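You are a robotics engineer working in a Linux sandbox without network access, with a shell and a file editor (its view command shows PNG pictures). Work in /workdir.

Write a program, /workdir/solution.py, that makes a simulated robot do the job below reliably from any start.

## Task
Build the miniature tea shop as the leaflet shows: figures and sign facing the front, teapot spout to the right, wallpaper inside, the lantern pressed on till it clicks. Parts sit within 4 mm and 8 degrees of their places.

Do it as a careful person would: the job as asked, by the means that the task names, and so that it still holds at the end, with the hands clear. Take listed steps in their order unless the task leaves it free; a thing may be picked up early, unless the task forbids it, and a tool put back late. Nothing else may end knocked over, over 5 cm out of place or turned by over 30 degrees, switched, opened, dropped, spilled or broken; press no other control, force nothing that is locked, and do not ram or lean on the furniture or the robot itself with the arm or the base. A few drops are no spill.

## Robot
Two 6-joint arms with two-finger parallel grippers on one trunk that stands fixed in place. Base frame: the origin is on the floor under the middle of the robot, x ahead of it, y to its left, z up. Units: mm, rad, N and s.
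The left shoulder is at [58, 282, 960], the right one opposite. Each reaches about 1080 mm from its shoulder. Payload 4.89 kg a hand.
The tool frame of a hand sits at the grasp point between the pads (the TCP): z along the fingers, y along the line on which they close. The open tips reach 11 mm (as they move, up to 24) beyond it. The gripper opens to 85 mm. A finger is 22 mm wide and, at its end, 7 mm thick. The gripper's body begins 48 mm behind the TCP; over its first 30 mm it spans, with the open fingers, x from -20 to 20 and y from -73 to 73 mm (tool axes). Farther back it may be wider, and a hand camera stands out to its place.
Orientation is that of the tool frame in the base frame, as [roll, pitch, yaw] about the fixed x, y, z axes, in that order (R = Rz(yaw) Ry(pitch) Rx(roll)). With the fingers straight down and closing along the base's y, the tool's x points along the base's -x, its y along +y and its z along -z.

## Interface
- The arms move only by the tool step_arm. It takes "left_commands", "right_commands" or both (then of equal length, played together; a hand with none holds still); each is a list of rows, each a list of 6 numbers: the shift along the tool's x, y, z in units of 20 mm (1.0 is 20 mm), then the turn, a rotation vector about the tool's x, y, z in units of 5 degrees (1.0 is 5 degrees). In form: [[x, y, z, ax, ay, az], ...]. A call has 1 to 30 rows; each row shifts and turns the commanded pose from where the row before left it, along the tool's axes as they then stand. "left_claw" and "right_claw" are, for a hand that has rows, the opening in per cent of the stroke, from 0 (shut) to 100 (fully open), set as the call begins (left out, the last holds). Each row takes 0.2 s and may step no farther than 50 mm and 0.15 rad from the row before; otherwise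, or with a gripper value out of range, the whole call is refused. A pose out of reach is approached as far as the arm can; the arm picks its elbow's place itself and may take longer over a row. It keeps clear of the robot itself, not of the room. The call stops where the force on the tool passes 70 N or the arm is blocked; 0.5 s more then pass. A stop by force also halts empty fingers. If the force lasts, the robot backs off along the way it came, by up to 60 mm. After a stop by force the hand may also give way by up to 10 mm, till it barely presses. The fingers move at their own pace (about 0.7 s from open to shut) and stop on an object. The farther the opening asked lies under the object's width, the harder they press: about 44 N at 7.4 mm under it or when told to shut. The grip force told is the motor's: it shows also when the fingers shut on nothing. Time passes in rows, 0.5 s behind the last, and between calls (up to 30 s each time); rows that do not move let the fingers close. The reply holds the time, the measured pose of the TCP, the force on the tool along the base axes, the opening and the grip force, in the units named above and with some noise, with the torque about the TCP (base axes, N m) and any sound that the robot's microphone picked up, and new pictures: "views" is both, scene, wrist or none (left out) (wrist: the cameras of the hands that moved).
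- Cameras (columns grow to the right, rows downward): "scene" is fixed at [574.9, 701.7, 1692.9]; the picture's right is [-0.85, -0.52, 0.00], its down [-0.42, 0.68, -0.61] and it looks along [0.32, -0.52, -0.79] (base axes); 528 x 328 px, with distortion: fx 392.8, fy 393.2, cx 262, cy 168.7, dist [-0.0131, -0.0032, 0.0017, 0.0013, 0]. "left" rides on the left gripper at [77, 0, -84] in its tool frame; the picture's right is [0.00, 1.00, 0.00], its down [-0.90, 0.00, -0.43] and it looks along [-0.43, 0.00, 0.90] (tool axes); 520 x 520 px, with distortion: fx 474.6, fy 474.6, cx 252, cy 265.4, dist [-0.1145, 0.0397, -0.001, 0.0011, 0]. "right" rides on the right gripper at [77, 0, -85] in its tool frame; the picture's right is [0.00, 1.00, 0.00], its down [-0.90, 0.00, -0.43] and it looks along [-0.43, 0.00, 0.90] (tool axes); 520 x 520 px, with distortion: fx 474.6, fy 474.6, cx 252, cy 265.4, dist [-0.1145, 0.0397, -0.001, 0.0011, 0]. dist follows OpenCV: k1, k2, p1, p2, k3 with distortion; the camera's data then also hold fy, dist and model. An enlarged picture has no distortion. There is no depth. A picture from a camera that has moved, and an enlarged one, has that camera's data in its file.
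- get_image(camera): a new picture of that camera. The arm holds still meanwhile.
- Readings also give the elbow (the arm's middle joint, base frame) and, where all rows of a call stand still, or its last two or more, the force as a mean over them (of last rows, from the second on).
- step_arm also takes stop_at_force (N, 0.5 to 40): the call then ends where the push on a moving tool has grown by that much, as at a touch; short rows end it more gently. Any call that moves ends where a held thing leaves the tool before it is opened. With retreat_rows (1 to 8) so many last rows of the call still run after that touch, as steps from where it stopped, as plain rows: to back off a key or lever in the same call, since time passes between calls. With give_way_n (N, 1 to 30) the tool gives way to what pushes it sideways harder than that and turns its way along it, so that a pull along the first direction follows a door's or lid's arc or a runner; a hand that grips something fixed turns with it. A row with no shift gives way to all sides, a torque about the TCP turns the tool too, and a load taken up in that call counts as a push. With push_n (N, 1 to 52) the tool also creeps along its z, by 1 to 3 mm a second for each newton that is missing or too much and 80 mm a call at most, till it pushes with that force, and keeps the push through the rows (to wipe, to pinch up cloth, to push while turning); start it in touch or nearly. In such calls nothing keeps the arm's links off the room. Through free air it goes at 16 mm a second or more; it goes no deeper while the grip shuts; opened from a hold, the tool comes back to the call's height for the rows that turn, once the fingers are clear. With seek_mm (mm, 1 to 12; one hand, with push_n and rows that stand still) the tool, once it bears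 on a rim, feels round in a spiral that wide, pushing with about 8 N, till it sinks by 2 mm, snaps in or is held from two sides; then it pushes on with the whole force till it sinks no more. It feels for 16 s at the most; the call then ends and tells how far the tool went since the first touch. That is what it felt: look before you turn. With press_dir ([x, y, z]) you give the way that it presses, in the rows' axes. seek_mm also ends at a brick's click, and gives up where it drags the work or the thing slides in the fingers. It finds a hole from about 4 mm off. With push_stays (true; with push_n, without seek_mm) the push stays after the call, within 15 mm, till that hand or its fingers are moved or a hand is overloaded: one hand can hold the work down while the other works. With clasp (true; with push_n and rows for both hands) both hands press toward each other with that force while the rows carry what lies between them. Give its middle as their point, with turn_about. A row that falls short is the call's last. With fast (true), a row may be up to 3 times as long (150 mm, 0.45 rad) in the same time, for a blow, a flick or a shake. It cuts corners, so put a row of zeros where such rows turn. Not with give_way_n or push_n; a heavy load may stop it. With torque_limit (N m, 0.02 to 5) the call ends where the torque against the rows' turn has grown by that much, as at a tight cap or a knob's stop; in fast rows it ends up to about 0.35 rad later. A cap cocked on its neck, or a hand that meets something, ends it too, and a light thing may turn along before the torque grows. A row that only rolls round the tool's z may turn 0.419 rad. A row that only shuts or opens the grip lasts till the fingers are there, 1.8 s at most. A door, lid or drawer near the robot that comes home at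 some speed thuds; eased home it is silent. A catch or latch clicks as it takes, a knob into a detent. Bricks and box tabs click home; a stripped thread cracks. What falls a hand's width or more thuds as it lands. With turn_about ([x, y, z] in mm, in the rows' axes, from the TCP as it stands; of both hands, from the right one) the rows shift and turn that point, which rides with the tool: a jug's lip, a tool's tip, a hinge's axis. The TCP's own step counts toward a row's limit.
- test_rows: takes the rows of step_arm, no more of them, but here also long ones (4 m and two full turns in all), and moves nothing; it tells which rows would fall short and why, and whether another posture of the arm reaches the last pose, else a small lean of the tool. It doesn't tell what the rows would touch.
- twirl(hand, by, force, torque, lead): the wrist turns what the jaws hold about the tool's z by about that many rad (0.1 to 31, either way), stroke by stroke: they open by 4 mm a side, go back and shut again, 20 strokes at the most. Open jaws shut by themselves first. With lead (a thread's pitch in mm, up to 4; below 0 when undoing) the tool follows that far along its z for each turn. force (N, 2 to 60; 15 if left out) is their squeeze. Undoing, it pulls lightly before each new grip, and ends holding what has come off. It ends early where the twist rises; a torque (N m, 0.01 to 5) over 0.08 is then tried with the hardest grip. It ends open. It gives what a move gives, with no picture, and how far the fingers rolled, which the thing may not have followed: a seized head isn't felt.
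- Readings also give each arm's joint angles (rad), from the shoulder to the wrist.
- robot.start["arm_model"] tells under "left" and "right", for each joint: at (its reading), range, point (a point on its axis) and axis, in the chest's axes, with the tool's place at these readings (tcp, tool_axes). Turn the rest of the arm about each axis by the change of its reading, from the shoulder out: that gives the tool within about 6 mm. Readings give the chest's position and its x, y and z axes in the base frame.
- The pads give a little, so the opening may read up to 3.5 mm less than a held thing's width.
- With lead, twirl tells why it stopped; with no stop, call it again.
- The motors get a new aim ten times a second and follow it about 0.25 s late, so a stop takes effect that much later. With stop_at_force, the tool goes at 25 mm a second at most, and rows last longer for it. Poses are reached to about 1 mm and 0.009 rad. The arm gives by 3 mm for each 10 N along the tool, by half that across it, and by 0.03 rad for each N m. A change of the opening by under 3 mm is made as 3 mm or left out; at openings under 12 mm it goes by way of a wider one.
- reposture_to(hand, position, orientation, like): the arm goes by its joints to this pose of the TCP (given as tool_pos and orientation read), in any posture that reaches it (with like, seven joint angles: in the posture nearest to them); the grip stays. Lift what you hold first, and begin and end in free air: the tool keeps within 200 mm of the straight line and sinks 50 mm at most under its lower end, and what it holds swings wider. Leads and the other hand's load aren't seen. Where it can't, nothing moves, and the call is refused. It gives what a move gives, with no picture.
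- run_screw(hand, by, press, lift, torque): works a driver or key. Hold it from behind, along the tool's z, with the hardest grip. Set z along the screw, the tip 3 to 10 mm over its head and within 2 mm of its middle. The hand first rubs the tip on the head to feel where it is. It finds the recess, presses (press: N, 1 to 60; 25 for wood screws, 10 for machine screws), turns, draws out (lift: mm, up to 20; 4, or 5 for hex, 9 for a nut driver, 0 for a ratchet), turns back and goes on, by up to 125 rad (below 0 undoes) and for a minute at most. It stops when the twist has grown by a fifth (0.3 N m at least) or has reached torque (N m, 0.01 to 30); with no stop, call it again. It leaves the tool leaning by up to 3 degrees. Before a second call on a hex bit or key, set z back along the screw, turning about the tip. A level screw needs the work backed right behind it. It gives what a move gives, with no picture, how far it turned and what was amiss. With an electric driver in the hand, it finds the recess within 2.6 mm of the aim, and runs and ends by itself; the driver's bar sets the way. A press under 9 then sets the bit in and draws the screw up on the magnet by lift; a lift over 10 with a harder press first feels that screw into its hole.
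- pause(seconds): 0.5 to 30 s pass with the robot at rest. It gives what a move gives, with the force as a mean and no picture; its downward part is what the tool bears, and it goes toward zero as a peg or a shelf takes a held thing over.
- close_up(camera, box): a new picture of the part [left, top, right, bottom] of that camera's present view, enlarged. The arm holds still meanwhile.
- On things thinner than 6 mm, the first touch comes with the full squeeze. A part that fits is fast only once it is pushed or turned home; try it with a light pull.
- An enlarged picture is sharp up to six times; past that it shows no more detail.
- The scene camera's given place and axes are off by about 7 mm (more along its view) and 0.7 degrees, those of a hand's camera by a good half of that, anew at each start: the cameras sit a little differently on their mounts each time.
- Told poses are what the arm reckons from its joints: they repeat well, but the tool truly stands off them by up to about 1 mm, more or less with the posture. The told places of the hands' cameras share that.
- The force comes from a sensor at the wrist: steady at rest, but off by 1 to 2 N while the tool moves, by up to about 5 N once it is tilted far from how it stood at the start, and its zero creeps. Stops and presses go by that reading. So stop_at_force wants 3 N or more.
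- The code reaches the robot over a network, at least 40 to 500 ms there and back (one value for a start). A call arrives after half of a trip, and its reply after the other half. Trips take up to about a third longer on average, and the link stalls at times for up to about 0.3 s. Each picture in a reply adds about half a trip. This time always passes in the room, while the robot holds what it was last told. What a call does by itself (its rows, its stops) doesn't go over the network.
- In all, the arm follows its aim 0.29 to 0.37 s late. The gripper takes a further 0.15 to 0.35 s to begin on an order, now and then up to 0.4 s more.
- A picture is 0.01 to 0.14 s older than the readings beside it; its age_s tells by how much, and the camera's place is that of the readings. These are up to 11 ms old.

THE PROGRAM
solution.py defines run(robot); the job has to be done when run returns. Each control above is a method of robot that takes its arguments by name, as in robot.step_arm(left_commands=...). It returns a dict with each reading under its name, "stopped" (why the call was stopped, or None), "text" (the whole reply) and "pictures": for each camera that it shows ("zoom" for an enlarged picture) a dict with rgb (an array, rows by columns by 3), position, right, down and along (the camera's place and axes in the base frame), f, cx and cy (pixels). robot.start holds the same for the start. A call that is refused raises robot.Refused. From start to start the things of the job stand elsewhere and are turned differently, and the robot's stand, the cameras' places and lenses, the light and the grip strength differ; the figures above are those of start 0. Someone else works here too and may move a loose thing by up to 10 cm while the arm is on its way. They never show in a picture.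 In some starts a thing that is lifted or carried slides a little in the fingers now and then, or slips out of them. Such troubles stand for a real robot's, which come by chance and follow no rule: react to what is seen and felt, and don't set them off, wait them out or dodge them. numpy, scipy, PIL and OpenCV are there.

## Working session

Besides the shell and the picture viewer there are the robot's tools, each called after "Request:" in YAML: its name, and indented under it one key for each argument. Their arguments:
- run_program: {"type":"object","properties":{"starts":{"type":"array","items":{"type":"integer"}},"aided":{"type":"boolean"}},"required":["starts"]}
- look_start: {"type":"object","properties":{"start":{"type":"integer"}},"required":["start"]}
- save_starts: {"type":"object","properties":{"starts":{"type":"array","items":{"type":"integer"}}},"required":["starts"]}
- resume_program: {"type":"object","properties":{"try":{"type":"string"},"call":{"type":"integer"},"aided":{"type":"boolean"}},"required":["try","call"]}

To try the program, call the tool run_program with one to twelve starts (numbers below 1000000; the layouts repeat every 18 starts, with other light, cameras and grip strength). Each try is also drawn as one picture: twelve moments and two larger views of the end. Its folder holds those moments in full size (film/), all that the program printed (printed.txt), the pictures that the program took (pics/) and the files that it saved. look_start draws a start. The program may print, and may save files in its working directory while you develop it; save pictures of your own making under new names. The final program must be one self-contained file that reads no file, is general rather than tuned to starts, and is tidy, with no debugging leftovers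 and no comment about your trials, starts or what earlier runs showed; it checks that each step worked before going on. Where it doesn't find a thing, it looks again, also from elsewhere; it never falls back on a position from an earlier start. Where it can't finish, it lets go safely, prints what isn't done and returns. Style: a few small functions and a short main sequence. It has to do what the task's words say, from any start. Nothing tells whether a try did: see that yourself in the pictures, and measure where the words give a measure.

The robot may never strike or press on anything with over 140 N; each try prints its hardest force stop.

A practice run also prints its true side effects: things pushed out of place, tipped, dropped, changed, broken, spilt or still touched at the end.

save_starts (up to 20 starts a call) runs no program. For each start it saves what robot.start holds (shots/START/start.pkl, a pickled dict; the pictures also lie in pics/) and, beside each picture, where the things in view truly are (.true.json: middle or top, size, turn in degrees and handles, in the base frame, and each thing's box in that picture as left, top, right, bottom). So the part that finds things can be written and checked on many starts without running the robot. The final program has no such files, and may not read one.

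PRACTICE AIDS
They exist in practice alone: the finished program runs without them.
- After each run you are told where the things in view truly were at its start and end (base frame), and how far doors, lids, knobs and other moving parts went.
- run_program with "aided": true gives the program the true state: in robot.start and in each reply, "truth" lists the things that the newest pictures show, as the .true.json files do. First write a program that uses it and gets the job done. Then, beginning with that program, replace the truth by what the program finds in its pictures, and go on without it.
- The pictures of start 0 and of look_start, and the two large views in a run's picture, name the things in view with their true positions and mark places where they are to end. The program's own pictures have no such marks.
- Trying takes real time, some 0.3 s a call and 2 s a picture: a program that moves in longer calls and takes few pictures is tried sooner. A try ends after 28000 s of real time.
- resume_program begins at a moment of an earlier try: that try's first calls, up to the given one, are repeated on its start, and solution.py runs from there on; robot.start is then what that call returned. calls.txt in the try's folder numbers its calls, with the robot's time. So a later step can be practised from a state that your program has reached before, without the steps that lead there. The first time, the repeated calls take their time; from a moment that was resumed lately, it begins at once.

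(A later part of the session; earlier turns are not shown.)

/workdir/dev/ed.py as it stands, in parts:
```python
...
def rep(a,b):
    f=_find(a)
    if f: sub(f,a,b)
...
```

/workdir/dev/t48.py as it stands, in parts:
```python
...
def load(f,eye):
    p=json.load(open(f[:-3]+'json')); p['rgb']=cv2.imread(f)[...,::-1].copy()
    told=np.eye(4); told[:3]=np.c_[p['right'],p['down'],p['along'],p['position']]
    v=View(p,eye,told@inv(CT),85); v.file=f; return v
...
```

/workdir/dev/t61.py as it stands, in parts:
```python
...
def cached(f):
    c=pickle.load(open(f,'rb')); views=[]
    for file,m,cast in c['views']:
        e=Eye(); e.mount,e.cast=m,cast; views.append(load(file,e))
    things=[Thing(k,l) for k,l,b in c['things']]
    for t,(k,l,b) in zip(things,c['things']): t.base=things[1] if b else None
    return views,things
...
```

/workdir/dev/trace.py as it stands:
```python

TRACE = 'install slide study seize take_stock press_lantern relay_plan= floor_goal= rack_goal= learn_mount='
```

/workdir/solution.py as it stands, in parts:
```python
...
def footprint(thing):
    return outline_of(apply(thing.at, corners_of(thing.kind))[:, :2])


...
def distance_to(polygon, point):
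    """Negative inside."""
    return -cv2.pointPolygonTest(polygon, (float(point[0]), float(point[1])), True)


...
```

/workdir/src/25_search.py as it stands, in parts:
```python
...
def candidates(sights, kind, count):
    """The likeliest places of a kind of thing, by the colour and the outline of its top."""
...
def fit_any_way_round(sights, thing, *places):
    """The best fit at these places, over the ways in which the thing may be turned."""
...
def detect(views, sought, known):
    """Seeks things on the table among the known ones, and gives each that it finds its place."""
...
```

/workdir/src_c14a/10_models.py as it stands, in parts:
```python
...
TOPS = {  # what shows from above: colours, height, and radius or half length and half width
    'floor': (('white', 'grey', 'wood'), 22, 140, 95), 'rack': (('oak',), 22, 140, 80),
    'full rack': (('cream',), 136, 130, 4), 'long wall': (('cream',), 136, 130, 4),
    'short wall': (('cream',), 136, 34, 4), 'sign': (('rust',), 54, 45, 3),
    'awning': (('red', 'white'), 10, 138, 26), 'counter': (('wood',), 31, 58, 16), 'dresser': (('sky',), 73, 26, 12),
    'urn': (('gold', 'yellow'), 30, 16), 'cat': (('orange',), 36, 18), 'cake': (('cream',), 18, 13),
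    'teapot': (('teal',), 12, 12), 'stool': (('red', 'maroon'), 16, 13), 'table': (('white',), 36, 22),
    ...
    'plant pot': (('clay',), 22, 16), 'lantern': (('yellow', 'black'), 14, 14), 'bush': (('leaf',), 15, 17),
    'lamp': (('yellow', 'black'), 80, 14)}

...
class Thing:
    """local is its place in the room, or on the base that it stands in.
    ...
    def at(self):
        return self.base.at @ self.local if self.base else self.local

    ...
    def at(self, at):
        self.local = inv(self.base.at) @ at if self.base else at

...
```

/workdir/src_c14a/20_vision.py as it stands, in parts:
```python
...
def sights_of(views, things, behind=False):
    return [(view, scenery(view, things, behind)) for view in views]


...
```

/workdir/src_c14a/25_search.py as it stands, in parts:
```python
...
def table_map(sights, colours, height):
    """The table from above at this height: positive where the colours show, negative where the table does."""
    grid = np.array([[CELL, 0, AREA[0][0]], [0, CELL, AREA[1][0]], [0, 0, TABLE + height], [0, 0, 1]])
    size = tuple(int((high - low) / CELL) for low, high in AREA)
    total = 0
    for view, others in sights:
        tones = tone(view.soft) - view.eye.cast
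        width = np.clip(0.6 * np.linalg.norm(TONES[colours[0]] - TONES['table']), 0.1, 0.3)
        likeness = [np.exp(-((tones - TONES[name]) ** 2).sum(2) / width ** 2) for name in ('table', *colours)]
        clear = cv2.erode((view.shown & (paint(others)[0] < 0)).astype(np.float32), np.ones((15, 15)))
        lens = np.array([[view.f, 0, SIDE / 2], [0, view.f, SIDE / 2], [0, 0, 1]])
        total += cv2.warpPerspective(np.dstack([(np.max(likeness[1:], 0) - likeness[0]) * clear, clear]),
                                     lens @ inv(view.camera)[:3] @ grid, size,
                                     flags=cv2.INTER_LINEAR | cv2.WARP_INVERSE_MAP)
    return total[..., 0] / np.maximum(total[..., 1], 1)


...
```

```bash
cd /workdir; cat src/25_search.py; cat dev/t61.py; cat dev/build.sh
```

```text
def colour_share(sights, pieces, at):
    """The share of a model's visible pixels that have about the expected colour."""
    agreement = [np.zeros(1)]
    for view, others in sights:
        own = outlines(view, pieces, at)
        labels, tones = paint(own + others)
        mine = (labels >= 0) & (labels < len(own)) & view.shown
        expected = tones[labels[mine]]
        play = 0.12 + 0.4 * np.linalg.norm(expected - TONES['table'], axis=1)
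        agreement.append(np.exp(-((tone(view.soft[mine]) - view.eye.cast - expected) ** 2).sum(1) / play ** 2))
    return np.concatenate(agreement).mean()


@dataclass
class Fit:
    """Where a model fits, how well (0 to 1), and on how many edge points."""
    at: np.ndarray
    merit: float
    count: int


def fit_upright(sights, thing, at, play=10.0):
    """Fits a thing that may have been shifted and turned, but neither raised nor tilted."""
    turn = 0 if SYMMETRY[thing.kind] == 0 else 1.5 * play
    at, share, count = fit(sights, thing.pieces, at, (play, play, 0, 0, 0, turn), upright(at, at[2, 3]))
    colours = 0.5 if thing.fallen else colour_share(sights, thing.pieces, at)  # they differ with the light on a face
    return Fit(at, share * colours * min(count / 25, 1), count)


def table_map(sights, colours, height):
    """The table from above at this height: positive where the colours show, negative where the table does."""
    grid = np.array([[CELL, 0, AREA[0][0]], [0, CELL, AREA[1][0]], [0, 0, TABLE + height], [0, 0, 1]])
    size = tuple(int((high - low) / CELL) for low, high in AREA)
    total = 0
    for view, others in sights:
        tones = tone(view.soft) - view.eye.cast
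        width = np.clip(0.6 * np.linalg.norm(TONES[colours[0]] - TONES['table']), 0.1, 0.3)
        likeness = [np.exp(-((tones - TONES[name]) ** 2).sum(2) / width ** 2) for name in ('table', *colours)]
        clear = cv2.erode((view.shown & (paint(others)[0] < 0)).astype(np.float32), np.ones((15, 15)))
        lens = np.array([[view.f, 0, SIDE / 2], [0, view.f, SIDE / 2], [0, 0, 1]])
        total += cv2.warpPerspective(np.dstack([(np.max(likeness[1:], 0) - likeness[0]) * clear, clear]),
                                     lens @ inv(view.camera)[:3] @ grid, size,
                                     flags=cv2.INTER_LINEAR | cv2.WARP_INVERSE_MAP)
    return (total[..., 0] - 0.005) / (total[..., 1] + 0.01)  # what no view shows counts half as table


def candidates(sights, kind, count):
    """The likeliest places of a kind of thing, by the colour and the outline of its top."""
    colours, height, *half = TOPS[kind]
    evidence = table_map(sights, colours, height)
    rim = 6 + half[0] / 15
    span = int((np.hypot(half[0], half[-1]) + rim) / CELL) + 2
    x, y = np.meshgrid(*[np.arange(-span, span + 1) * CELL] * 2)
    best, yaws, places = np.full_like(evidence, -9), np.zeros(evidence.shape), []
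    for yaw in np.arange(0, 180, 250 / half[0]) if len(half) == 2 else [0]:
        c, s = np.cos(np.radians(yaw)), np.sin(np.radians(yaw))
        outside = (np.maximum(abs(c * x + s * y) - half[0], abs(c * y - s * x) - half[1]) if len(half) == 2
                   else np.hypot(x, y) - half[0])
        inner, outer = outside < 0, (outside >= 0) & (outside < rim)
        mask = inner / inner.sum() - 0.7 * outer / outer.sum()
        scores = cv2.filter2D(evidence, -1, mask, borderType=cv2.BORDER_CONSTANT)
        yaws[scores > best] = yaw
        best = np.maximum(best, scores)
    for _ in range(count):
        row, column = np.unravel_index(best.argmax(), best.shape)
        places.append(place(AREA[0][0] + column * CELL, AREA[1][0] + row * CELL, TABLE - FOOT.get(kind, 0),
                            yaws[row, column]))
        cv2.circle(best, (int(column), int(row)), int(max(half[-1] / 2, 25) / CELL), -9, -1)
    return places


def best_of(fits):
    return max(fits, key=lambda found: found.merit * found.count)


def shelves_first(sights, at):
    """The dresser's place, turned if need be so that its front is the side with the many-coloured cups."""
    vote = 0
    for (view, others), side in product(sights, (1, -1)):
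        spots = apply(at, list(product(range(-20, 21, 2), [-12 * side], range(30, 67, 2))))
        own, pixels, toward = outlines(view, MODELS['dresser'], at), view.pixels(spots), view.camera[:3, 3] - spots[0]
        shown = np.isin(paint(own + others)[0][pixels], range(len(own))) & view.shown[pixels]
        facing = -side * at[:3, 1] @ toward / np.linalg.norm(toward)
        if facing > 0.15 and shown.mean() > 0.4:
            hues = tone(view.soft[pixels])[shown, :2]
            odd = np.mean(np.linalg.norm(hues - np.median(hues, 0), axis=1) > 0.2)
            vote += side * facing * shown.mean() * np.sign(odd - 0.05)
    return at @ place(yaw=180 * (vote < 0))


def fit_any_way_round(sights, thing, *places):
    """The best fit at these places, over the ways in which the thing may be turned."""
    if thing.kind == 'dresser':
        found = best_of(fit_upright(sights, thing, at @ place(shift)) for at, shift in product(places, (0, -12, 12)))
        return fit_upright(sights, thing, shelves_first(sights, found.at))
    oblong = len(TOPS[thing.kind]) == 4
    turns = [0] if SYMMETRY[thing.kind] < 360 else range(0, 360, 180 if oblong else 30)
    back = 60 if thing.kind == 'full rack' else 0  # a full rack is spotted by its long wall
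    return best_of(fit_upright(sights, thing, at @ place(yaw=turn) @ place(shift, -back))
                   for at, turn, shift in product(places, turns, (0, -12, 12) if oblong else (0,)))


def detect(views, sought, known):
    """Seeks things on the table among the known ones, and gives each that it finds its place."""
    sights, fits, kinds = sights_of(views, known), [], [thing.kind for thing in sought]
    for kind in sorted(set(kinds)):
        for at in candidates(sights, kind, kinds.count(kind) + max(2, 7 - len(kinds))):
            fits.append((kind, fit_any_way_round(sights, Thing(kind), at)))
    for kind, found in sorted(fits, key=lambda entry: -entry[1].merit):
        taken = any(distance_to(footprint(thing), found.at[:2, 3]) < 6 for thing in known + sought if thing.known)
        waiting = [thing for thing in sought if thing.kind == kind and not thing.known]
        if found.merit > CONVINCING and waiting and not taken:
            waiting[0].at = found.at


def spot_floor(views):
    """The floor's place in the one view that shows it best, since the views may still disagree; or None."""
    found = best_of(fit_any_way_round([sight], Thing('floor'), *candidates([sight], 'floor', 2))
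                    for sight in sights_of(views, []))
    return found.at if found.merit > CONVINCING else None


def learn_cast(eye, views):
    """The table fills most of these views, and its colour is known."""
    eye.cast = np.median(tone(np.vstack([view.soft[view.shown][::7] for view in views])), 0) - TONES['table']


def learn_mount(eye, views, floor, offsets=(0,)):
    """Finds how the camera sits from views of the chequered floor, which may show off by the offsets.

    Returns the floor's place.
    """
    pieces, matched = MODELS['floor'], []
    starts = [floor @ place(x, y) for x, y in product(offsets, repeat=2)]
    for view in views:
        sights = sights_of([view], [])
        at, share, _ = max((fit(sights, pieces, start, (8, 8, 5, 1, 1, 2)) for start in starts), key=lambda f: f[2])
        if share > 0.6:
            matched.append((view, match_edges(view, pieces, at, sights[0][1], 2)))
    if len(matched) < 3:
        raise Trouble('the floor does not show well enough to check the camera')

    def errors(values):
        at = floor @ place(*values[6:8], 0, values[8])
        missed = np.concatenate([misses(view, m, at, view.told @ twist(values[:6])) for view, m in matched])
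        return np.r_[missed / (1 + (missed / 0.7) ** 2) ** 0.25, values[:6] / (1, 1, 1, 0.2, 0.2, 0.2)]

    values = least_squares(errors, np.zeros(9)).x
    if np.mean(abs(errors(values)) > 1) > 0.2:
        raise Trouble('the views of the floor disagree')
    eye.mount = twist(values[:6])
    return floor @ place(*values[6:8], 0, values[8])


# t61.py RUN... : replay the first survey and cache overview views + things in tmp/sv/
from t48 import *
import t48
os.makedirs('/workdir/tmp/sv',exist_ok=True)
def cached(f):
    c=pickle.load(open(f,'rb')); views=[]
    for file,m,cast in c['views']:
        e=Eye(); e.mount,e.cast=m,cast; views.append(load(file,e))
    things=[Thing(k,l) for k,l,b in c['things']]
    for t,(k,l,b) in zip(things,c['things']): t.base=things[1] if b else None
    return views,things
if __name__=='__main__':
  for d in sorted(sum([glob.glob(f'/workdir/runs/{p}*') for p in sys.argv[1:]],[])):
    class R: start=pickle.load(open('/workdir/shots/247/start.pkl','rb'))
    shop=Workshop(R); fs=files(d); q={h:[f for f in fs if hand(f)==h] for h in ('left','right')}
    Workshop.travel=lambda *a,**k:None
    Arm.look=lambda arm:load(q[arm.name].pop(0),arm.eye)
    rounds=[]
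    def det(views,sought,known):
        if sought: rounds.append((views,[t.kind for t in sought]))
        detect(views,sought,known)
    t48.detect=det
    try: shop.survey()
    except Exception as e: print(d,'ERR',repr(e)); continue
    pickle.dump(dict(views=[(v.file,v.eye.mount,v.eye.cast) for v in rounds[0][0][:6]],things=[(t.kind,t.local,bool(t.base)) for t in shop.things]),open(f'/workdir/tmp/sv/{d[-3:]}.pkl','wb'))
    print(d[-3:],[k for _,k in rounds[1:]],end='; ',flush=True)
#!/bin/bash
# build.sh            -> final file;  build.sh dev [experiment.py] -> with the logging harness
cd /workdir; cat src/*.py > solution.py
if [ "$1" = dev ]; then cat dev/trace.py dev/debug.py $2 >> solution.py; fi
python -m py_compile solution.py
```

```bash
cd /workdir; cat src/50_shop.py
```

```text
# ---------------------------------------------------------------- the job

@dataclass(eq=False)
class Step:
    """A part and its seat on the floor or the awning.

    engage is how far it slides on; rise, how high it comes in; berth, how far in front of the seat it comes down.
    """
    kind: str
    seat: np.ndarray
    engage: float = 9.0
    rise: float = HOVER
    berth: float = 0.0
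    on: str = 'floor'


FURNISHINGS = [
    Step('urn', place(80, 54)), Step('cat', place(0, 52)), Step('dresser', place(-78, 55)),
    Step('counter', place(0, 6)), Step('cake', place(38, 6, 31)), Step('teapot', place(-38, 6, 31)),
    Step('stool', place(-108, -60)), Step('table', place(-62, -60)), Step('stool', place(-16, -60)),
    Step('frog', place(-108, -60, 18)), Step('rabbit', place(-16, -60, 18)),
    Step('plant pot', place(52, -64)), Step('lamp post', place(112, -64)),
    Step('bush', place(52, -64, 31)), Step('lantern', place(112, -64, 67))]
LAMP = Step('lamp', place(112, -64))  # the post, once the lantern has clicked onto it
WALLS = [Step('long wall', place(0, 82, -14), 14, 100, -8), Step('short wall', place(-126, 42, -14, 90), 14, 100, 20),
         Step('short wall', place(126, 42, -14, -90), 14, 100, 20)]
AWNING, SIGN = Step('awning', place(0, 42, 112), 10, 40), Step('sign', place(0, 0, -2), 12, 40, on='awning')
STEPS = FURNISHINGS + [LAMP] + WALLS + [AWNING, SIGN]
SURVEY = {'right': ((860, -390, 540, 155, -25), (860, -130, 540, 175, -25), (950, -200, 480, 10, 12)),
          'left': ((860, 450, 540, -150, -25), (860, 170, 540, -170, -25), (960, 380, 520, 0, 20))}
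TRIES = 10
PROBES = (0, 0, 1.5, -1.5, 0, 3, -3)  # where a seat is tried, across the thing
DROPS = (0, 5, 10, 15)  # how far a thing may have slid down between the pads
ROLLING = ('cat', 'frog', 'rabbit', 'teapot')  # what has a front and may roll between the pads


@dataclass
class Load:
    """A thing in a hand: its place in the tool's frame, and where a free fit to the hand's picture puts it."""
    thing: Thing
    held: np.ndarray
    seen: np.ndarray


class Workshop:
    def __init__(self, robot):
        self.right, self.left = self.arms = Arm(robot, 'right'), Arm(robot, 'left')
        self.floor, self.rack = Thing('floor'), Thing('rack')
        self.things = ([self.floor, self.rack] + [Thing(step.kind) for step in FURNISHINGS + [AWNING]]
                       + [Thing(kind, place(x, y, -RACK_SLOT), self.rack) for kind, x, y in RACKED])
        self.fitted, self.table = {}, None

    def others(self, *but):
        return [thing for thing in self.things if thing.known and thing not in but]

    def loose(self, *kinds):
        """The parts that are not yet in the shop, of these kinds or of all."""
        parts = [thing for thing in self.things[2:] if thing not in self.fitted.values()]
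        return [thing for thing in parts if thing.kind in kinds or not kinds]

    def undone(self, steps):
        return [step for step in steps if step not in self.fitted and self.loose(step.kind)]

    def support(self, step):
        return next(thing for thing in self.things if thing.kind == step.on)

    # ---- moving about

    def travel(self, arm, goal, load=None, opening=None):
        """Goes up, across everything on the table, and down."""
        points, carried = hand_points(round(arm.opening if opening is None else opening)), load and load.thing
        if load:
            points = np.vstack([points, apply(load.held, cage(carried.kind))])
        level = max(arm.aim[2, 3], goal[2, 3])
        ends = [raised(pose, level - pose[2, 3]) for pose in (arm.aim, goal)]
        dip = Terrain(self.others(carried), wary=True).depths(arm.path(ends, 8), points, arm)[-1].max()
        up, over = (raised(pose, max(0, dip + (25 if load else 15))) for pose in ends)
        end = over if load else goal
        stopped = arm.follow(arm.path([arm.aim, up, up, over, over, end], 35), opening=opening)
        if not stopped and arm.distance(end) < 100 and arm.distance(goal) > 5:
            stopped = arm.go(goal, step=10, stop_at_force=7)
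        if stopped:
            raise Trouble(f'the {arm.name} hand was stopped on its way ({stopped})')
        if arm.distance(goal) > 10:
            raise Blocked(f'the {arm.name} hand did not get through')

    def park(self, arm):
        pose = hand_pose(480, 540 * arm.side, 1080, 0, 0)
        if arm.distance(pose) > 20:
            self.travel(arm, pose)

    def partner(self, arm):
        return self.left if arm is self.right else self.right

    def nearest_arm(self, point):
        return min(self.arms, key=lambda arm: np.linalg.norm(arm.base - point[:2]))

    # ---- looking

    def sights(self, views, thing):
        return sights_of(views, self.others(thing))

    def views_of(self, arm, target, distance, yaws, count, tilt=0, aside=False):
        """Up to count pictures of a point, with the hand near the first of the yaws that the arm can manage.

        With aside the other hand stays over the point, and this one has to keep its tilt.
        """
        if not aside:
            self.park(self.partner(arm))
        terrain = Terrain(self.others())
        tilts = sorted(TILTS + (50, 58), key=lambda other: abs(other - tilt))[:3 if aside else None]
        poses = [viewpoint(arm, target, distance, near([yaw * arm.side], 20), tilts, terrain) for yaw in yaws]
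        views = []
        for pose in sorted([pose for pose in poses if pose is not None][:count], key=lambda p: arm.coordinates(p)[3]):
            with suppress(Blocked):
                self.travel(arm, pose, opening=STROKE)
                views.append(arm.look())
        if aside:
            self.park(arm)
        return views

    def overview(self, arm):
        self.park(self.partner(arm))
        views = []
        for x, y, distance, yaw, tilt in SURVEY[arm.name]:
            self.travel(arm, hand_pose(x, y, TABLE, yaw, tilt) @ place(*-(CAMERA + distance * SIGHT)), opening=STROKE)
            views.append(arm.look())
        learn_cast(arm.eye, views[:2])
        return views

    def seek(self, things, views):
        """Finds those of the things whose places are not known, from closer by if the views do not show them."""
        for spot in [None] * 2 + [(x, y, TABLE) for y in (-380, -130, 120, 400) for x in (730, 950)]:
            missing = [thing for thing in things if not thing.known and not thing.base]
            if spot and missing:
                views = self.views_of(self.nearest_arm(spot), spot, 380, (0, -150, -60, 60), 2)
            full = Thing('full rack')
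            if self.rack in missing and len(self.loose(*SUNK)) == len(RACKED):
                missing[missing.index(self.rack)] = full
            detect(views, missing, self.others())
            self.rack.local = full.local if full.known else self.rack.local
        missing = [thing.kind for thing in things if not thing.known]
        if missing:
            raise Trouble(f'not found: {", ".join(missing)}')

    def survey(self):
        """Finds the floor, checks both cameras on it, and then finds all else."""
        self.right.eye, self.left.eye = Eye(), Eye()
        views = self.overview(self.right) + self.overview(self.left)
        self.floor.local = spot_floor(views)
        self.seek([self.floor], views)
        for arm in (self.left, self.right):
            far = self.views_of(arm, self.floor.at[:3, 3], 330, (20, -70, -165, 90, -115), 3)
            self.floor.at = learn_mount(arm.eye, far, self.floor.at, (-15, -5, 5, 15))
            close = self.views_of(arm, self.floor.at[:3, 3], 190, (0, -90, -170, 80, -45, -130), 4)
            self.floor.at = learn_mount(arm.eye, far + close, self.floor.at)
            views += far
        self.seek(self.things, views)
        for thing in self.loose(*SUNK):
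            thing.at = fit_any_way_round(self.sights(views, thing), thing, thing.at).at
        self.table = outline_of(*map(footprint, self.things))
        for arm in self.arms:
            arm.swing = max(arm.swing, (self.table[:, 1] * arm.side).max() + 225)

    def take_stock(self):
        """Looks the table over and finds whatever is no longer where it was."""
        views = self.overview(self.right) + self.overview(self.left)
        if self.floor.known:  # its chequer fits in more than one place
            places = [self.floor.at] + candidates(sights_of(views, []), 'floor', 3)
            found = fit_any_way_round(self.sights(views, self.floor), self.floor, *places)
            self.floor.local = found.at if found.merit > PLAUSIBLE else None
        for thing in [self.rack] + self.loose():
            if thing.fallen:
                thing.lose(thing.at)
            elif thing.known and thing.base is self.rack:
                self.find_lean(thing, views)
            elif thing.known and not thing.base and not self.refit(thing, views):
                thing.lose()
        self.seek([self.floor, self.rack], views)
        dropped = [thing for thing in self.loose() if thing.clue is not None]
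        for thing in dropped:
            self.hunt(thing)
        detect(views, [thing for thing in self.loose() if not thing.known and thing not in dropped], self.others())
        for thing in self.loose():
            if not thing.known:
                guesses = candidates(self.sights(views, thing), thing.kind, 2)
                thing.lose(fit_fallen(views, thing.kind, self.others(), self.area, *guesses).at)
                self.hunt(thing)
        self.seek(self.things, views)

    def find_lean(self, thing, views):
        """A knock or a jolt may leave a thing leaning in its slot of the rack."""
        leans = [thing.at] + [upright(thing.at, thing.at[2, 3]) @ place(roll=roll) for roll in (-6, 0, 6)]
        thing.at = best_of(fit_upright(self.sights(views, thing), thing, at, 0.1) for at in leans).at

    def check_shop(self):
        """Makes sure that the fitted parts still sit; one that does so vouches for those under it."""
        middle, knocked = apply(self.floor.at, (0, 0, 40)), []
        sound = [thing for thing in self.loose('awning') if thing.base]
        views = self.views_of(self.nearest_arm(middle), middle, 380, (0, -120, 120, -180, -60, 60), 4)
        views = self.anchored(views, self.floor, self.floor.at, self.others(self.floor))
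        if len(views) < 2:
            raise Trouble('the shop does not show well enough to check it')
        for step, thing in sorted(self.fitted.items(), key=lambda entry: -entry[1].at[2, 3]):
            at, share, _ = fit(self.sights(views, thing), thing.pieces, thing.at, leeway(thing.kind))
            if share > 0.22 and sits(thing.kind, at, thing.at, 4, 6.5):
                sound.append(thing)
            elif not any(distance_to(footprint(a), b.middle) < 0 for other in sound
                         for a, b in permutations([other, thing])):
                knocked.append(self.fitted.pop(step))
        for thing in knocked:
            thing.lose(thing.at)
        if knocked:
            raise Trouble(f'out of place: {", ".join(thing.kind for thing in knocked)}')

    def review(self):
        """Finds everything anew, sets right what has fallen or been moved, and checks what has been built."""
        self.fitted = {step: thing for step, thing in self.fitted.items() if thing.base}
        self.take_stock()
        self.stand_up()
        if self.loose():
            self.fetch_floor()
        if self.fitted:
            self.check_shop()

    @property
    def area(self):
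        return np.c_[self.table.min(0) - 40, self.table.max(0) + 40]

    def homes(self, kind):
        """The places in the shop and in the rack that are made for a kind of thing."""
        seats = [(self.support(step), step.seat) for step in STEPS if step.kind == kind]
        seats += [(self.rack, place(x, y, -RACK_SLOT)) for racked, x, y in RACKED if racked == kind]
        return [base.at @ seat for base, seat in seats if base.known]

    def hunt(self, thing):
        """Looks round its clue for a thing that may have fallen over, first widely and then from close by."""
        at, views = thing.clue, []
        thing.lose()
        for distance, scope, top, least in ((360, 160, 70, PLAUSIBLE), (viewing_distance(thing.kind), 60, 170, TRACED)):
            spot = apply(at, middle_of(thing.kind)).clip(*np.vstack([self.area, (TABLE, TABLE + top)]).T)
            views += self.views_of(self.nearest_arm(spot), spot, distance, (0, -120, 120, -180, -60, 60), 4)
            area = np.add.outer(spot[:2], (-scope, scope)).clip(self.area[:, :1], self.area[:, 1:])
            found = views and fit_fallen(views, thing.kind, self.others(), area, at, *self.homes(thing.kind))
            if not found or found.merit < least:
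                return
            at = found.at
        thing.at = at
        self.lodge(thing)

    def lodge(self, thing):
        """Notes whether a thing that was found stands on the table, in the rack or at the level of its seat."""
        at, thin = thing.at, thing.kind in SUNK
        levels = [(self.support(step), step.seat[2, 3], 5 if thin else 8) for step in STEPS if step.kind == thing.kind]
        for base, level, lean in levels + [(self.rack, -RACK_SLOT, 25)] * thin + [(None, TABLE, 8)]:
            if base and not (base.known and distance_to(footprint(base), at[:2, 3]) < 0):
                continue
            local = inv(base.at) @ at if base else at
            if lean_of(local) < lean and abs(local[2, 3] - level) < 3:
                askew = base is self.rack and lean_of(local) > 2
                thing.local, thing.base = local if askew else upright(local, level), base

    def refit(self, thing, views):
        """Corrects a thing's place by the views. Tells whether it is there."""
        found = fit_upright(self.sights(views, thing), thing, thing.at, 4)
        if found.merit > PLAUSIBLE:
            thing.at = found.at
        return found.merit > PLAUSIBLE

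    def study(self, thing):
        """Looks at a thing from several sides to tell just where it is and which way it faces."""
        middle, distance = apply(thing.at, corners_of(thing.kind).mean(0)), viewing_distance(thing.kind)
        tilt = 20 if thing.kind == 'dresser' else 0  # its shelves do not show from above
        views = self.views_of(self.nearest_arm(middle), middle, distance, (0, -120, 120, -180, -60, 60), 3, tilt)
        if thing.base and views:
            self.refit(thing.base, views)
            views = self.anchored(views, thing.base, thing.base.at, self.others(thing.base))
        sights = self.sights(views, thing)
        found = views and fit_any_way_round(sights, thing, thing.at)
        if not found or found.merit < PLAUSIBLE:
            thing.lose(thing.at if thing.base else None)
            raise Trouble(f'the {thing.kind} is not where it should be')
        thing.at = fit(sights, thing.pieces, found.at, (2, 2, 3, 0.7, 2, 2))[0] if thing.base else found.at
        for part in self.loose():
            if part.base is thing is self.rack:
< truncated lines 286-575 >
...ght')

    def free_one(self, things):
        """Moves the first of the things that any grip can take. If there is none, it works toward the first."""
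        for thing in things:
            rescue = self.rescue_plan(thing)
            if rescue:
                return self.carry(thing, *rescue)
        thing = things[0]
        push = shoving_plan(self.arms, thing, self.others(thing))
        if push and thing.fallen or not self.make_room(thing, thing.at):  # a push might topple what stands
            if not push:
                raise Trouble(f'there is no way to get at the {thing.kind}')
            self.shove(thing, *push)

    def looming(self, thing, at, spared):
        """The uncovered parts that rise more steeply than at 45 degrees from a thing's place, the steepest first."""
        middle, ground, slopes = apply(at, middle_of(thing.kind)), apply(at, corners_of(thing.kind))[:, 2].min(), {}
        for other in self.others(thing, self.floor, self.rack, *spared):
            spots = apply(other.at, skin(other.kind, 130)[0])
            top, cover = spots[:, 2].max(), Terrain(self.others(other)).heights(spots)[0].max()
            if other.base is not self.rack and cover < top + 3:
                slopes[other] = (top - ground) / max(distance_to(footprint(other), middle), 10)
        return sorted((other for other in slopes if slopes[other] > 1), key=slopes.get, reverse=True)

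    def make_room(self, thing, at, spared=()):
        """Takes a part away from beside a thing's place, even out of the shop. Tells whether it could."""
        for other in self.looming(thing, at, spared):
            self.fitted = {step: part for step, part in self.fitted.items() if part is not other}
            if other.kind in SUNK and any(sign.base is self.rack for sign in self.loose('sign')):
                self.move_rack()
            rescue = self.rescue_plan(other)
            if rescue:
                self.carry(other, *rescue)
                if thing.fallen:  # it may have leant on that part
                    self.trace(thing, rescue[0].arm)
                return True
        return False

    def shove(self, thing, arm, start, shift):
        """Pushes a thing with the shut finger tips to where it can be picked up."""
        self.park(self.partner(arm))
        self.travel(arm, raised(start, 30), opening=0)
        if not arm.go(start, step=5, stop_at_force=5):
            arm.go(shift @ start, step=5, stop_at_force=5)
            thing.at = shift @ thing.at
        self.trace(thing, arm)

    def drawing_plan(self, slab, handles, goal):
        """The handle nearest to the slab's middle that a hand can take, and the plan for that."""
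        before, after, move = Terrain(self.others()), Terrain([]), goal @ inv(slab.at)
        for handle in sorted(handles, key=lambda thing: np.linalg.norm((thing.at - slab.at)[:2, 3])):
            plan = best_plan(self.arms, handle, move @ handle.at, before, after, any_way_round=False)
            if plan and plan.cost < ROUGH:
                return handle, plan
        raise Trouble(f'there is no grip to draw the {slab.kind} by')

    def clear_way(self, slab, goal):
        """Takes the loose parts out of a slab's way, and looks whether anything has been moved meanwhile."""
        def obstacles():
            return [thing for thing in self.loose() if not thing.base and overlap(footprint(thing), lane)]

        start, lane = slab.at, swept(slab, goal, 10)
        if not obstacles():
            return
        for thing in obstacles():
            self.orient(thing)
            self.relay(thing, keep_off=[lane])
        self.take_stock()
        if obstacles() or footprint_shift(slab, start) > 12:
            raise Trouble(f'the way for the {slab.kind} is not as planned')

    def slide(self, slab, handles, goal):
        """Clears the way, then draws the floor or the rack over the table by something fixed in it."""
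        if footprint_shift(slab, goal) < 8:
            return
        self.clear_way(slab, goal)
        handle, plan = self.drawing_plan(slab, handles, goal)
        self.seize(handle, plan)
        arm, start = plan.arm, plan.arm.tool
        arm.follow([at @ inv(slab.at) @ arm.aim for at in stages(slab.at, goal, 30)[1:]], stop_at_force=25)
        slab.at = upright(arm.tool @ inv(start) @ slab.at, slab.at[2, 3])
        self.let_go(plan)
        self.study(slab)
        if footprint_shift(slab, goal) > 15:
            raise Trouble(f'the {slab.kind} did not come along')

    def wall_cost(self, rack, floor):
        """How hard it is to take the loose walls between the rack and the floor, with those at these places."""
        slots = [wall.local if wall.base is self.rack else place(*SLOTS[wall.kind][-1], -RACK_SLOT)
                 for wall in self.loose('long wall', 'short wall')]
        return sum(min(60, 3 * reach_cost(self.left, step.kind, rack @ slot, floor @ step.seat))
                   for step, slot in zip(self.undone(WALLS), slots))

    def floor_goal(self):
        """The place for the floor that has the open seats within reach, with the least to be cleared away."""
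        seats = [step.seat for step in self.undone(FURNISHINGS + [LAMP])]
        effort = 1 if self.loose('counter') else 30  # the counter covers the best handle
        loose = [(footprint(thing), 4 if thing.kind == 'awning' else 1) for thing in self.loose() if not thing.base]
        drawn = place(-110) @ self.rack.at
        rack, rack_lane = footprint(self.rack), swept(self.rack, drawn, 5)
        gap = min(6, min(distance_to(a, corner) for a, b in permutations([rack, footprint(self.floor)])
                         for corner in b) - 1)
        best = (np.inf, self.floor.at)
        for x, y, turn in product(range(0, -221, -10), range(-120, 121, 15), (0, -14, 14, -28, 28)):
            moved, stays = Thing('floor', place(x, y) @ self.floor.at @ place(yaw=turn)), x == y == turn == 0
            shape, lane = footprint(moved), swept(self.floor, moved.at, 10)
            if not stays and (overlap(swept(self.floor, moved.at, gap), rack)
                              or lane[:, 0].min() < self.table[:, 0].min() - 10):
                continue
            cost = 3 * overlap(shape, rack_lane) + (not stays) * (
                effort + np.hypot(x, y) / 300 + abs(turn) / 30 + sum(n for other, n in loose if overlap(other, lane)))
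            for seat in seats:
                beyond = np.linalg.norm(self.right.base - (moved.at @ seat)[:2, 3]) - 890
                cost += min(1.5, (max(beyond, 0) / 130) ** 2)
            if cost < best[0]:
                cost += self.wall_cost(drawn, moved.at) + 3 * reach_cost(self.left, 'awning', moved.at @ AWNING.seat)
            if cost < best[0]:
                best = (cost, moved.at)
        return best[1]

    def rack_goal(self):
        """The place for the rack that has the walls within reach."""
        best = (np.inf, self.rack.at)
        for x, y in product(range(0, -171, -10), range(-30, 91, 15)):
            goal, stays = place(x, y) @ self.rack.at, x == y == 0
            if not stays and overlap(swept(self.rack, goal, 5), footprint(self.floor)):
                continue
            blocked = any(overlap(swept(self.rack, goal, 10), footprint(thing)) for thing in self.loose('awning'))
            cost = (not stays) * (1 + np.hypot(x, y) / 300 + 3 * blocked)
            cost += self.wall_cost(goal, self.floor.at)
            if cost < best[0]:
                best = (cost, goal)
        return best[1]

    # ---- the steps

    def fetch_floor(self):
        keyed = [thing for thing in self.fitted.values() if thing.kind in BOXES]
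        self.slide(self.floor, [self.floor] + keyed, self.floor_goal())

    def move_rack(self, goal=None):
        self.slide(self.rack, self.loose('sign'), self.rack_goal() if goal is None else goal)

    def return_rack(self, home):
        if footprint_shift(self.rack, home) > 20:
            self.move_rack(home)

    def direct_plan(self, thing, step):
        after = Terrain(self.others(thing))
        plan = best_plan(self.arms, thing, self.support(step).at @ step.seat,
                         after if lean_of(thing.at) > 2 else Terrain(self.others()), after, step.rise)
        return plan if plan and plan.cost < ROUGH else None

    def bring_within_reach(self, thing, step):
        seated = Thing(thing.kind, self.support(step).at @ step.seat)
        earlier = [self.fitted.get(other) for other in STEPS[:STEPS.index(step)]]
        if not self.leads_on(seated, Terrain(self.others(thing))) and self.make_room(thing, seated.at, earlier):
            raise Trouble(f'there was no room to fit the {thing.kind}')
        if thing.base is not self.rack:
            return self.relay(thing, step)
        self.move_rack()
        change_of_slot = not self.direct_plan(thing, step) and self.rescue_plan(thing)
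        if change_of_slot:
            self.carry(thing, *change_of_slot)

    def install(self, step):
        thing, support = self.loose(step.kind)[0], self.support(step)
        self.orient(thing)
        if not (thing.base is support and sits(thing.kind, thing.local, step.seat)):
            if not self.direct_plan(thing, step):
                self.bring_within_reach(thing, step)
            plan = self.direct_plan(thing, step)
            if not plan:
                raise Trouble(f'there is no grip that brings the {thing.kind} to its seat')
            for arm in self.arms:
                arm.heard.clear()
            self.carry(thing, plan, step)
        if step.kind == 'lantern':
            self.press_lantern(thing)
            self.join_lamp()
        else:
            thing.local = step.seat  # whichever way round the awning went on, its front is now the shop's
            self.fitted[step] = thing

    def build_up_to(self, last):
        """Does a step, and before it any earlier one that has come undone."""
        for step in self.undone(STEPS[:STEPS.index(last) + 1]):
            self.install(step)

    def complete(self, last):
        self.build_up_to(last)
        self.check_shop()

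    def finish(self, rack_home):
        """The rack has to be back before it gives up the sign, which is its handle."""
        self.build_up_to(AWNING)
        self.return_rack(rack_home)
        self.complete(SIGN)

    def press_lantern(self, lantern):
        """Presses on the lantern's cap with the shut finger tips, harder and harder, till it clicks."""
        cap = apply(lantern.at, (0, 0, 28))
        poses = np.array([hand_pose(*cap, yaw, tilt) @ place(-9 * np.sign(tilt), 0, -tip_reach(0))
                          for tilt in TILTS for yaw in range(0, 360, 20)])
        costs = [Terrain(self.others()).costs(arm, raised(poses, 4), (0,)) + np.arange(len(poses)) / 30
                 for arm in self.arms]
        side, index = np.unravel_index(np.argmin(costs), np.shape(costs))
        arm, pose = self.arms[side], poses[index]
        self.park(self.partner(arm))
        self.travel(arm, raised(pose, 30), opening=0)
        arm.go(raised(pose, -3), step=3, stop_at_force=5)
        for force in (15, 25, 35, 45, 52):
            if not self.clicked:
                arm.press(force)
        arm.lift(HOVER, step=10)
        if not self.clicked:
            raise Trouble('the lantern did not click')

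    @property
    def clicked(self):
        return any(word in sound for arm in self.arms for sound in arm.heard for word in ('snap', 'click'))

    def join_lamp(self):
        """From the click on, the lantern and its post count as one thing."""
        self.things = [thing for thing in self.things if thing.kind not in ('lamp post', 'lantern')]
        self.things.append(Thing('lamp', LAMP.seat, self.floor))
        self.fitted = {step: thing for step, thing in self.fitted.items() if thing in self.things}

    def withdraw(self):
        """Takes the hands up from the work and aside; one may have to wait for the other."""
        for arm in self.arms:
            if arm.tool[2, 3] < TABLE + 200:
                arm.lift(HOVER, step=15)
        for arm in self.arms * 2:
            with suppress(Trouble):
                self.park(arm)

    def attempt(self, action, *arguments):
        """Does one part of the job; after a mishap it looks the table over and begins that part again."""
        for tries_left in reversed(range(TRIES)):
            try:
                if tries_left < TRIES - 1 and self.table is not None:
                    self.review()
                return action(*arguments)
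            except Trouble as trouble:
                print(f'Mishap: {trouble}.')
                self.withdraw()
                if not tries_left:
                    raise


def holds(plan):
    return plan.width - 4.5 < plan.arm.opening < plan.width + 3


def still_holds(plan):
    plan.arm.send([STILL])
    return holds(plan)


def pull_free(arm, load):
    """Lifts a load a little. If it is so heavy that its support must hang on it, it is set back and straightened."""
    level = hand_pose(*arm.coordinates(arm.aim)[:5])
    foot = place(*((arm.aim - level) @ load.held)[:3, 3]) @ level @ load.held
    for start in [arm.aim] + [foot @ place(roll=roll) @ inv(load.held) for roll in (0, 2, -2)]:
        if arm.follow(arm.path([arm.aim, start, backed(start, 16)], 4)):
            raise Trouble(f'the {load.thing.kind} slipped out of the fingers')
        if arm.tare - arm.reading('force')[2] < 3.8:
            return
        arm.go(start, step=4)
    raise Trouble(f'the {load.thing.kind} is jammed')


def leeway(kind):
    """How a fitted part may have moved: the long wall leans in its slot, a figure turns on its peg."""
    if kind == 'long wall':
        return 3, 0, 0, 3, 0, 0
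    return 3, 3, 0, 0, 0, 12 if kind in ROLLING else 4 * (SYMMETRY[kind] > 0)


def sits(kind, at, meant, shift=3.0, angle=5.0):
    """Whether a thing's foot is within the shift, and its turn and lean are within the angle, of what is meant."""
    off, foot = inv(meant) @ at, foot_of(kind)
    turn = wrap(yaw_of(off), SYMMETRY[kind]) if SYMMETRY[kind] else 0
    off = off @ place(yaw=turn - yaw_of(off))
    return np.linalg.norm(apply(off, foot) - foot, axis=1).max() < shift and max(abs(turn), lean_of(off)) < angle


def build(shop):
    shop.attempt(shop.survey)
    shop.attempt(shop.fetch_floor)
    for step in FURNISHINGS:
        shop.attempt(shop.build_up_to, step)
    shop.attempt(shop.complete, LAMP)
    shop.attempt(shop.take_stock)
    rack_home = shop.rack.at
    shop.attempt(shop.move_rack)
    for step in WALLS:
        shop.attempt(shop.build_up_to, step)
    shop.attempt(shop.return_rack, rack_home)
    shop.attempt(shop.build_up_to, AWNING)
    shop.attempt(shop.finish, rack_home)


def run(robot):
    shop = Workshop(robot)
    try:
        build(shop)
    except Trouble as trouble:
        print(f'Stopped: {trouble}. Not fitted: {", ".join(thing.kind for thing in shop.loose())}.')
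    shop.withdraw()
```

```bash
cd /workdir; cat dev/t48.py; cat dev/ed.py; ls dev | tr '\n' ' '; nproc; free -g
```

```text
# t48.py RUN... : replay the survey and the sign's last study of finished runs; saves tmp/face/<run>.pkl
import sys,glob,json,pickle,os,warnings; warnings.simplefilter('ignore')
exec(''.join(open(f).read() for f in sorted(glob.glob('/workdir/src/*.py'))))
CT=np.eye(4); CT[:3]=np.c_[(0,1,0),(-.903,0,-.43),(-.43,0,.903),CAMERA]
def load(f,eye):
    p=json.load(open(f[:-3]+'json')); p['rgb']=cv2.imread(f)[...,::-1].copy()
    told=np.eye(4); told[:3]=np.c_[p['right'],p['down'],p['along'],p['position']]
    v=View(p,eye,told@inv(CT),85); v.file=f; return v
def files(d): return [f for f in sorted(glob.glob(d+'/pics/*.png'),key=lambda f:int(f.split('/')[-1].split('_')[0])) if '/000_' not in f]
def hand(f): return 'left' if 'left' in f.split('/')[-1] else 'right'
if __name__=='__main__':
  os.makedirs('/workdir/tmp/face',exist_ok=True)
  for d in sorted(sum([glob.glob(f'/workdir/runs/{p}*') for p in sys.argv[1:]],[])):
    class R: start=pickle.load(open('/workdir/shots/247/start.pkl','rb'))
    shop=Workshop(R); fs=files(d); q={h:[f for f in fs if hand(f)==h] for h in ('left','right')}
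    Workshop.travel=lambda *a,**k:None
    Arm.look=lambda arm:load(q[arm.name].pop(0),arm.eye)
    got={}; far=fit_any_way_round
    def spy(sights,thing,*places):
        r=far(sights,thing,*places)
        if thing.base:
            got['views']=[v for v,_ in sights]
            fits=[best_of(fit_upright(sights,thing,places[0]@place(yaw=t)@place(s)) for s in (0,-12,12)) for t in (0,180)]
            got.setdefault('m',[]).append('/'.join(f'{f.merit*f.count:.0f}' for f in fits))
        return r
    fit_any_way_round=spy
    try: shop.survey()
    except Exception as e: print(d,'ERR',repr(e)); continue
    finally: fit_any_way_round=far
    eyes={a.name:a.eye for a in shop.arms}
    out=dict(eyes={h:(e.mount,e.cast) for h,e in eyes.items()},survey=[v.file for v in got['views']],things=[(t.kind,t.at) for t in shop.things if not t.base])
    last=[load(f,eyes[hand(f)]) for f in fs[-8:]]
    aims=[v.told[:3,3]+380*v.told[:3,2] for v in last]
    chk=[v for v,a in zip(last,aims) if np.linalg.norm(a-aims[-1])<12]; st=last[:8-len(chk)][-3:]
    st=[v for v in st if hand(v.file)==hand(st[-1].file)]
    s=np.mean([v.told[:3,3]+viewing_distance('sign')*v.told[:3,2] for v in st],0); m=np.mean(aims[-len(chk):],0)
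    at=place(*m[:2],TABLE+22,np.degrees(np.arctan2(*(s-m)[1::-1]))-90)
    fl=Thing('floor',at); parts=[Thing(x.kind,x.seat,fl) for x in STEPS[:-1] if x.kind!='lamp']; sign=Thing('sign',SIGN.seat,parts[-1])
    for _ in range(3): fl.at=fit_upright(sights_of(chk,[fl,sign]+parts[:-1]),parts[-1],parts[-1].at).at@inv(AWNING.seat)
    sights=sights_of(st,[fl]+parts)
    fits=[best_of(fit_upright(sights,sign,sign.at@place(yaw=t)@place(s)) for s in (0,-12,12)) for t in (0,180)]
    out.update(floor=fl.at,study=[v.file for v in st],check=[v.file for v in chk])
    pickle.dump(out,open('/workdir/tmp/face/'+d.split('/')[-1]+'.pkl','wb'))
    print(d[-12:],got['m'],'end',len(st),len(chk),'/'.join(f'{f.merit*f.count:.0f}' for f in fits),flush=True)
def sub(f,a,b):
    s=open(f).read(); assert s.count(a)==1,(f,a,s.count(a)); open(f,'w').write(s.replace(a,b))
def between(f,a,b,new):
    s=open(f).read(); i=s.index(a); j=s.index(b,i); open(f,'w').write(s[:i]+new+s[j:])
H,M,V,Q,A,P,S,D=['/workdir/src/'+n+'.py' for n in '00_head 10_models 20_vision 25_search 30_arm 40_plan 50_shop'.split()]+['/workdir/dev/debug.py']
import glob
def _find(a):
    fs=[f for f in sorted(glob.glob('/workdir/src/*.py')) for _ in range(open(f).read().count(a))]
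    if len(fs)!=1: print('EDIT FAILED',len(fs),repr(a[:90])); return None
    return fs[0]
def rep(a,b):
    f=_find(a)
    if f: sub(f,a,b)
def span(a,b,new):
    f=_find(a)
    if f: between(f,a,b,new)
build.sh debug.py dry.py e1.py e10.py e11.py e12.py e2.py e3.py e4.py e5.py e6.py e7.py e8.py e9.py e_.py ed.py ev.py fin.py geo.py lay.py leaf.py lg.sh lib0.py lib1.py mont.py nat.py pick.py q.py q2.py show.py side.py sum.py t.py t1.py t10.py t11.py t12.py t13.py t14.py t15.py t16.py t17.py t18.py t19.py t2.py t20.py t21.py t22.py t23.py t24.py t25.py t26.py t27.py t28.py t29.py t3.py t30.py t31.py t32.py t33.py t34.py t35.py t36.py t37.py t38.py t39.py t4.py t40.py t41.py t42.py t43.py t44.py t45.py t46.py t47.py t48.py t49.py t5.py t50.py t51.py t52.py t53.py t54.py t55.py t56.py t57.py t58.py t59.py t6.py t60.py t61.py t62.py t7.py t8.py t9.py trace.py 2
               total        used        free      shared  buff/cache   available
Mem:               3           0           3           0           0           3
Swap:              0           0           0
```

```bash
cd /workdir/dev; cat > t63.py <<'EOF'
# rank of the true place among the candidates, for variants
from t61 import *
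import t48, inspect
src=open('/workdir/src/25_search.py').read()
i=src.index('def table_map'); j=src.index('def candidates')
new=src[i:j]; old=new.replace("(total[..., 0] - 0.005) / (total[..., 1] + 0.01)","total[..., 0] / np.maximum(total[..., 1], 1)")
kinds=sys.argv[1].split(',')
for f in sorted(glob.glob('/workdir/tmp/sv/*.pkl')):
    views,things=cached(f)
    sights=sights_of(views,things[:1]); row=[]
    for kind in kinds:
        t=[t for t in things if t.kind==kind][0]
        for code in (old,new):
            exec(code,t48.__dict__)
            for cols in ([('wood',),('wood','oak'),('oak','wood'),('oak',)] if kind=='counter' else [TOPS[kind][0]]):
                TOPS[kind]=(cols,)+TOPS[kind][1:]
                c=candidates(sights,kind,12)
                r=[k for k,a in enumerate(c) if np.linalg.norm((a-t.at)[:2,3])<20]
                row.append(r[0] if r else '-')
            row.append('|')
    print(f[-7:-4],np.round(t.at[:2,3]),*row,flush=True)
EOF
timeout 560 python t63.py counter
```

```text
230 [ 992. -185.] 0 0 0 0 | 0 0 0 0 |
231 [ 983. -132.] 0 0 0 0 | 0 0 0 0 |
232 [ 984. -270.] 0 0 0 0 | 0 0 0 0 |
233 [ 951. -209.] 0 0 0 0 | 0 0 0 0 |
260 [ 849. -467.] - 2 3 3 | - 2 3 3 |
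261 [ 739. -524.] - 2 3 1 | - 2 3 1 |
262 [ 896. -119.] 0 0 0 0 | 0 0 0 0 |
264 [ 974. -154.] 0 0 0 0 | 0 0 0 0 |
265 [937. -81.] 1 0 0 0 | 1 0 0 0 |
266 [ 992. -185.] 0 0 0 0 | 0 0 0 0 |
267 [ 983. -134.] 0 0 0 0 | 0 0 0 0 |
268 [ 983. -269.] 0 0 0 0 | 0 0 0 0 |
287 [ 951. -210.] 0 0 0 0 | 0 0 0 0 |
288 [1046. -240.] 0 0 0 0 | 0 0 0 0 |
289 [ 789. -409.] 0 0 0 0 | 0 0 0 0 |
290 [ 994. -296.] 0 0 0 0 | 0 0 0 0 |
291 [ 808. -150.] 0 0 0 0 | 0 0 0 0 |
292 [1043. -176.] 0 0 0 0 | 0 0 0 0 |
293 [691. -53.] 0 0 0 1 | 0 0 0 1 |
294 [1017. -221.] 0 0 0 0 | 0 0 0 0 |
```

```bash
cd /workdir/dev; cat > e_.py <<'EOF'
from ed import *
rep("    return (total[..., 0] - 0.005) / (total[..., 1] + 0.01)  # what no view shows counts half as table","    return total[..., 0] / np.maximum(total[..., 1], 1)")
rep("""    'awning': (('red', 'white'), 10, 138, 26), 'counter': (('wood',), 31, 58, 16), 'dresser': (('sky',), 73, 26, 12),
""","""    'awning': (('red', 'white'), 10, 138, 26), 'counter': (('wood', 'oak'), 31, 58, 16),
""")
rep("""    'lamp': (('yellow', 'black'), 80, 14)}""","""    'lamp': (('yellow', 'black'), 80, 14), 'dresser': (('sky',), 73, 26, 12)}""")
EOF
python e_.py; cat > t64.py <<'EOF'
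# replay the overview rounds of the survey on cached views; also seek each thing alone, and with its true place ruled out
from t61 import *
for f in sorted(glob.glob('/workdir/tmp/sv/*.pkl'))[int(sys.argv[1])::2]:
    views,things=cached(f)
    truth=[t for t in things[1:] if not t.base]
    sought=[Thing('full rack' if t.kind=='rack' else t.kind) for t in truth]; rounds=[]
    for _ in range(2):
        miss=[t for t in sought if not t.known]
        detect(views,miss,things[:1]+[t for t in sought if t.known]); rounds.append([t.kind for t in sought if not t.known])
    bad=[s.kind for s in sought if s.known and min(np.linalg.norm((s.at-t.at)[:2,3]) for t in truth if t.kind in s.kind)>5]
    c=[t for t in things if t.kind=='counter'][0]
    sights=sights_of(views,things); false=max(fit_any_way_round(sights,Thing('counter'),at).merit for at in candidates(sights,'counter',7))
    true=fit_any_way_round(sights_of(views,[t for t in things if t is not c]),Thing('counter'),c.at).merit
    print(f[-7:-4],rounds,'bad',bad,'true %.2f false %.2f'%(true,false),flush=True)
EOF
(OMP_NUM_THREADS=1 timeout 570 python t64.py 0 > ../tmp/o0.txt & OMP_NUM_THREADS=1 timeout 570 python t64.py 1 > ../tmp/o1.txt; wait); sort ../tmp/o0.txt ../tmp/o1.txt
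```

```text
230 [[], []] bad [] true 0.59 false 0.13
231 [[], []] bad [] true 0.49 false 0.50
232 [[], []] bad [] true 0.65 false 0.78
233 [[], []] bad [] true 0.63 false 0.13
260 [[], []] bad [] true 0.58 false 0.11
261 [[], []] bad [] true 0.48 false 0.13
262 [[], []] bad [] true 0.45 false 0.06
264 [[], []] bad [] true 0.57 false 0.10
265 [[], []] bad [] true 0.51 false 0.01
266 [[], []] bad [] true 0.54 false 0.13
267 [[], []] bad [] true 0.52 false 0.14
268 [[], []] bad [] true 0.65 false 0.14
287 [[], []] bad [] true 0.63 false 0.81
288 [[], []] bad [] true 0.61 false 0.09
289 [[], []] bad [] true 0.57 false 0.06
290 [[], []] bad [] true 0.63 false 0.55
291 [[], []] bad [] true 0.65 false 0.12
292 [[], []] bad [] true 0.61 false 0.11
293 [[], []] bad [] true 0.52 false 0.24
294 [[], []] bad [] true 0.64 false 0.54
```

```bash
cd /workdir/dev; cat > t65.py <<'EOF'
from t61 import *
for n in (231,232,287,290,293,294):
    views,things=cached(f'/workdir/tmp/sv/{n}.pkl')
    c=[t for t in things if t.kind=='counter'][0]
    sights=sights_of(views,things); fits=[fit_any_way_round(sights,Thing('counter'),at) for at in candidates(sights,'counter',7)]
    print(n,[(round(f.merit,2),int(np.linalg.norm((f.at-c.at)[:2,3]))) for f in fits if f.merit>0.12],flush=True)
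# smallest gap between a thing's middle and another's footprint
g=[]
for f in sorted(glob.glob('/workdir/tmp/sv/*.pkl')):
    c=pickle.load(open(f,'rb')); ts=[Thing(k,l) for k,l,b in c['things'] if not b]
    g.append(min(distance_to(footprint(a),b.at[:2,3]) for a,b in permutations(ts,2)))
print(np.round(g))
EOF
python t65.py; bash build.sh; awk 'length>120' ../solution.py | wc -l; diff ../solution.py ../tmp/solution_047.py
```

```text
231 [(np.float64(0.5), 0)]
232 [(np.float64(0.13), 766), (np.float64(0.13), 764), (np.float64(0.78), 0)]
287 [(np.float64(0.81), 0)]
290 [(np.float64(0.55), 0)]
293 [(np.float64(0.24), 583), (np.float64(0.2), 615)]
294 [(np.float64(0.2), 715), (np.float64(0.54), 0)]
[38. 44. 46. 34. 41. 49. 39. 38. 38. 38. 44. 46. 34. 43. 33. 40. 39. 43.
 31. 38.]
0
282c282
<     'awning': (('red', 'white'), 10, 138, 26), 'counter': (('wood', 'oak'), 31, 58, 16),
---
>     'awning': (('red', 'white'), 10, 138, 26), 'counter': (('wood',), 31, 58, 16), 'dresser': (('sky',), 73, 26, 12),
287c287
<     'lamp': (('yellow', 'black'), 80, 14), 'dresser': (('sky',), 73, 26, 12)}
---
>     'lamp': (('yellow', 'black'), 80, 14)}
674c674
<         for at in candidates(sights, kind, kinds.count(kind) + max(2, 7 - len(kinds))):
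---
>         for at in candidates(sights, kind, 2 + kinds.count(kind)):
677c677
<         taken = any(distance_to(footprint(thing), found.at[:2, 3]) < 6 for thing in known + sought if thing.known)
---
>         taken = any(np.linalg.norm((thing.at - found.at)[:2, 3]) < 20 for thing in known + sought if thing.known)
```

```bash
cd /workdir; cp -r src src_c15a; cp solution.py tmp/solution_048.py; python -m pyflakes solution.py 2>&1 | head; grep -n "truth\|open(\|pickle\|imwrite" solution.py
```

```text
python3.13: No module named pyflakes
```

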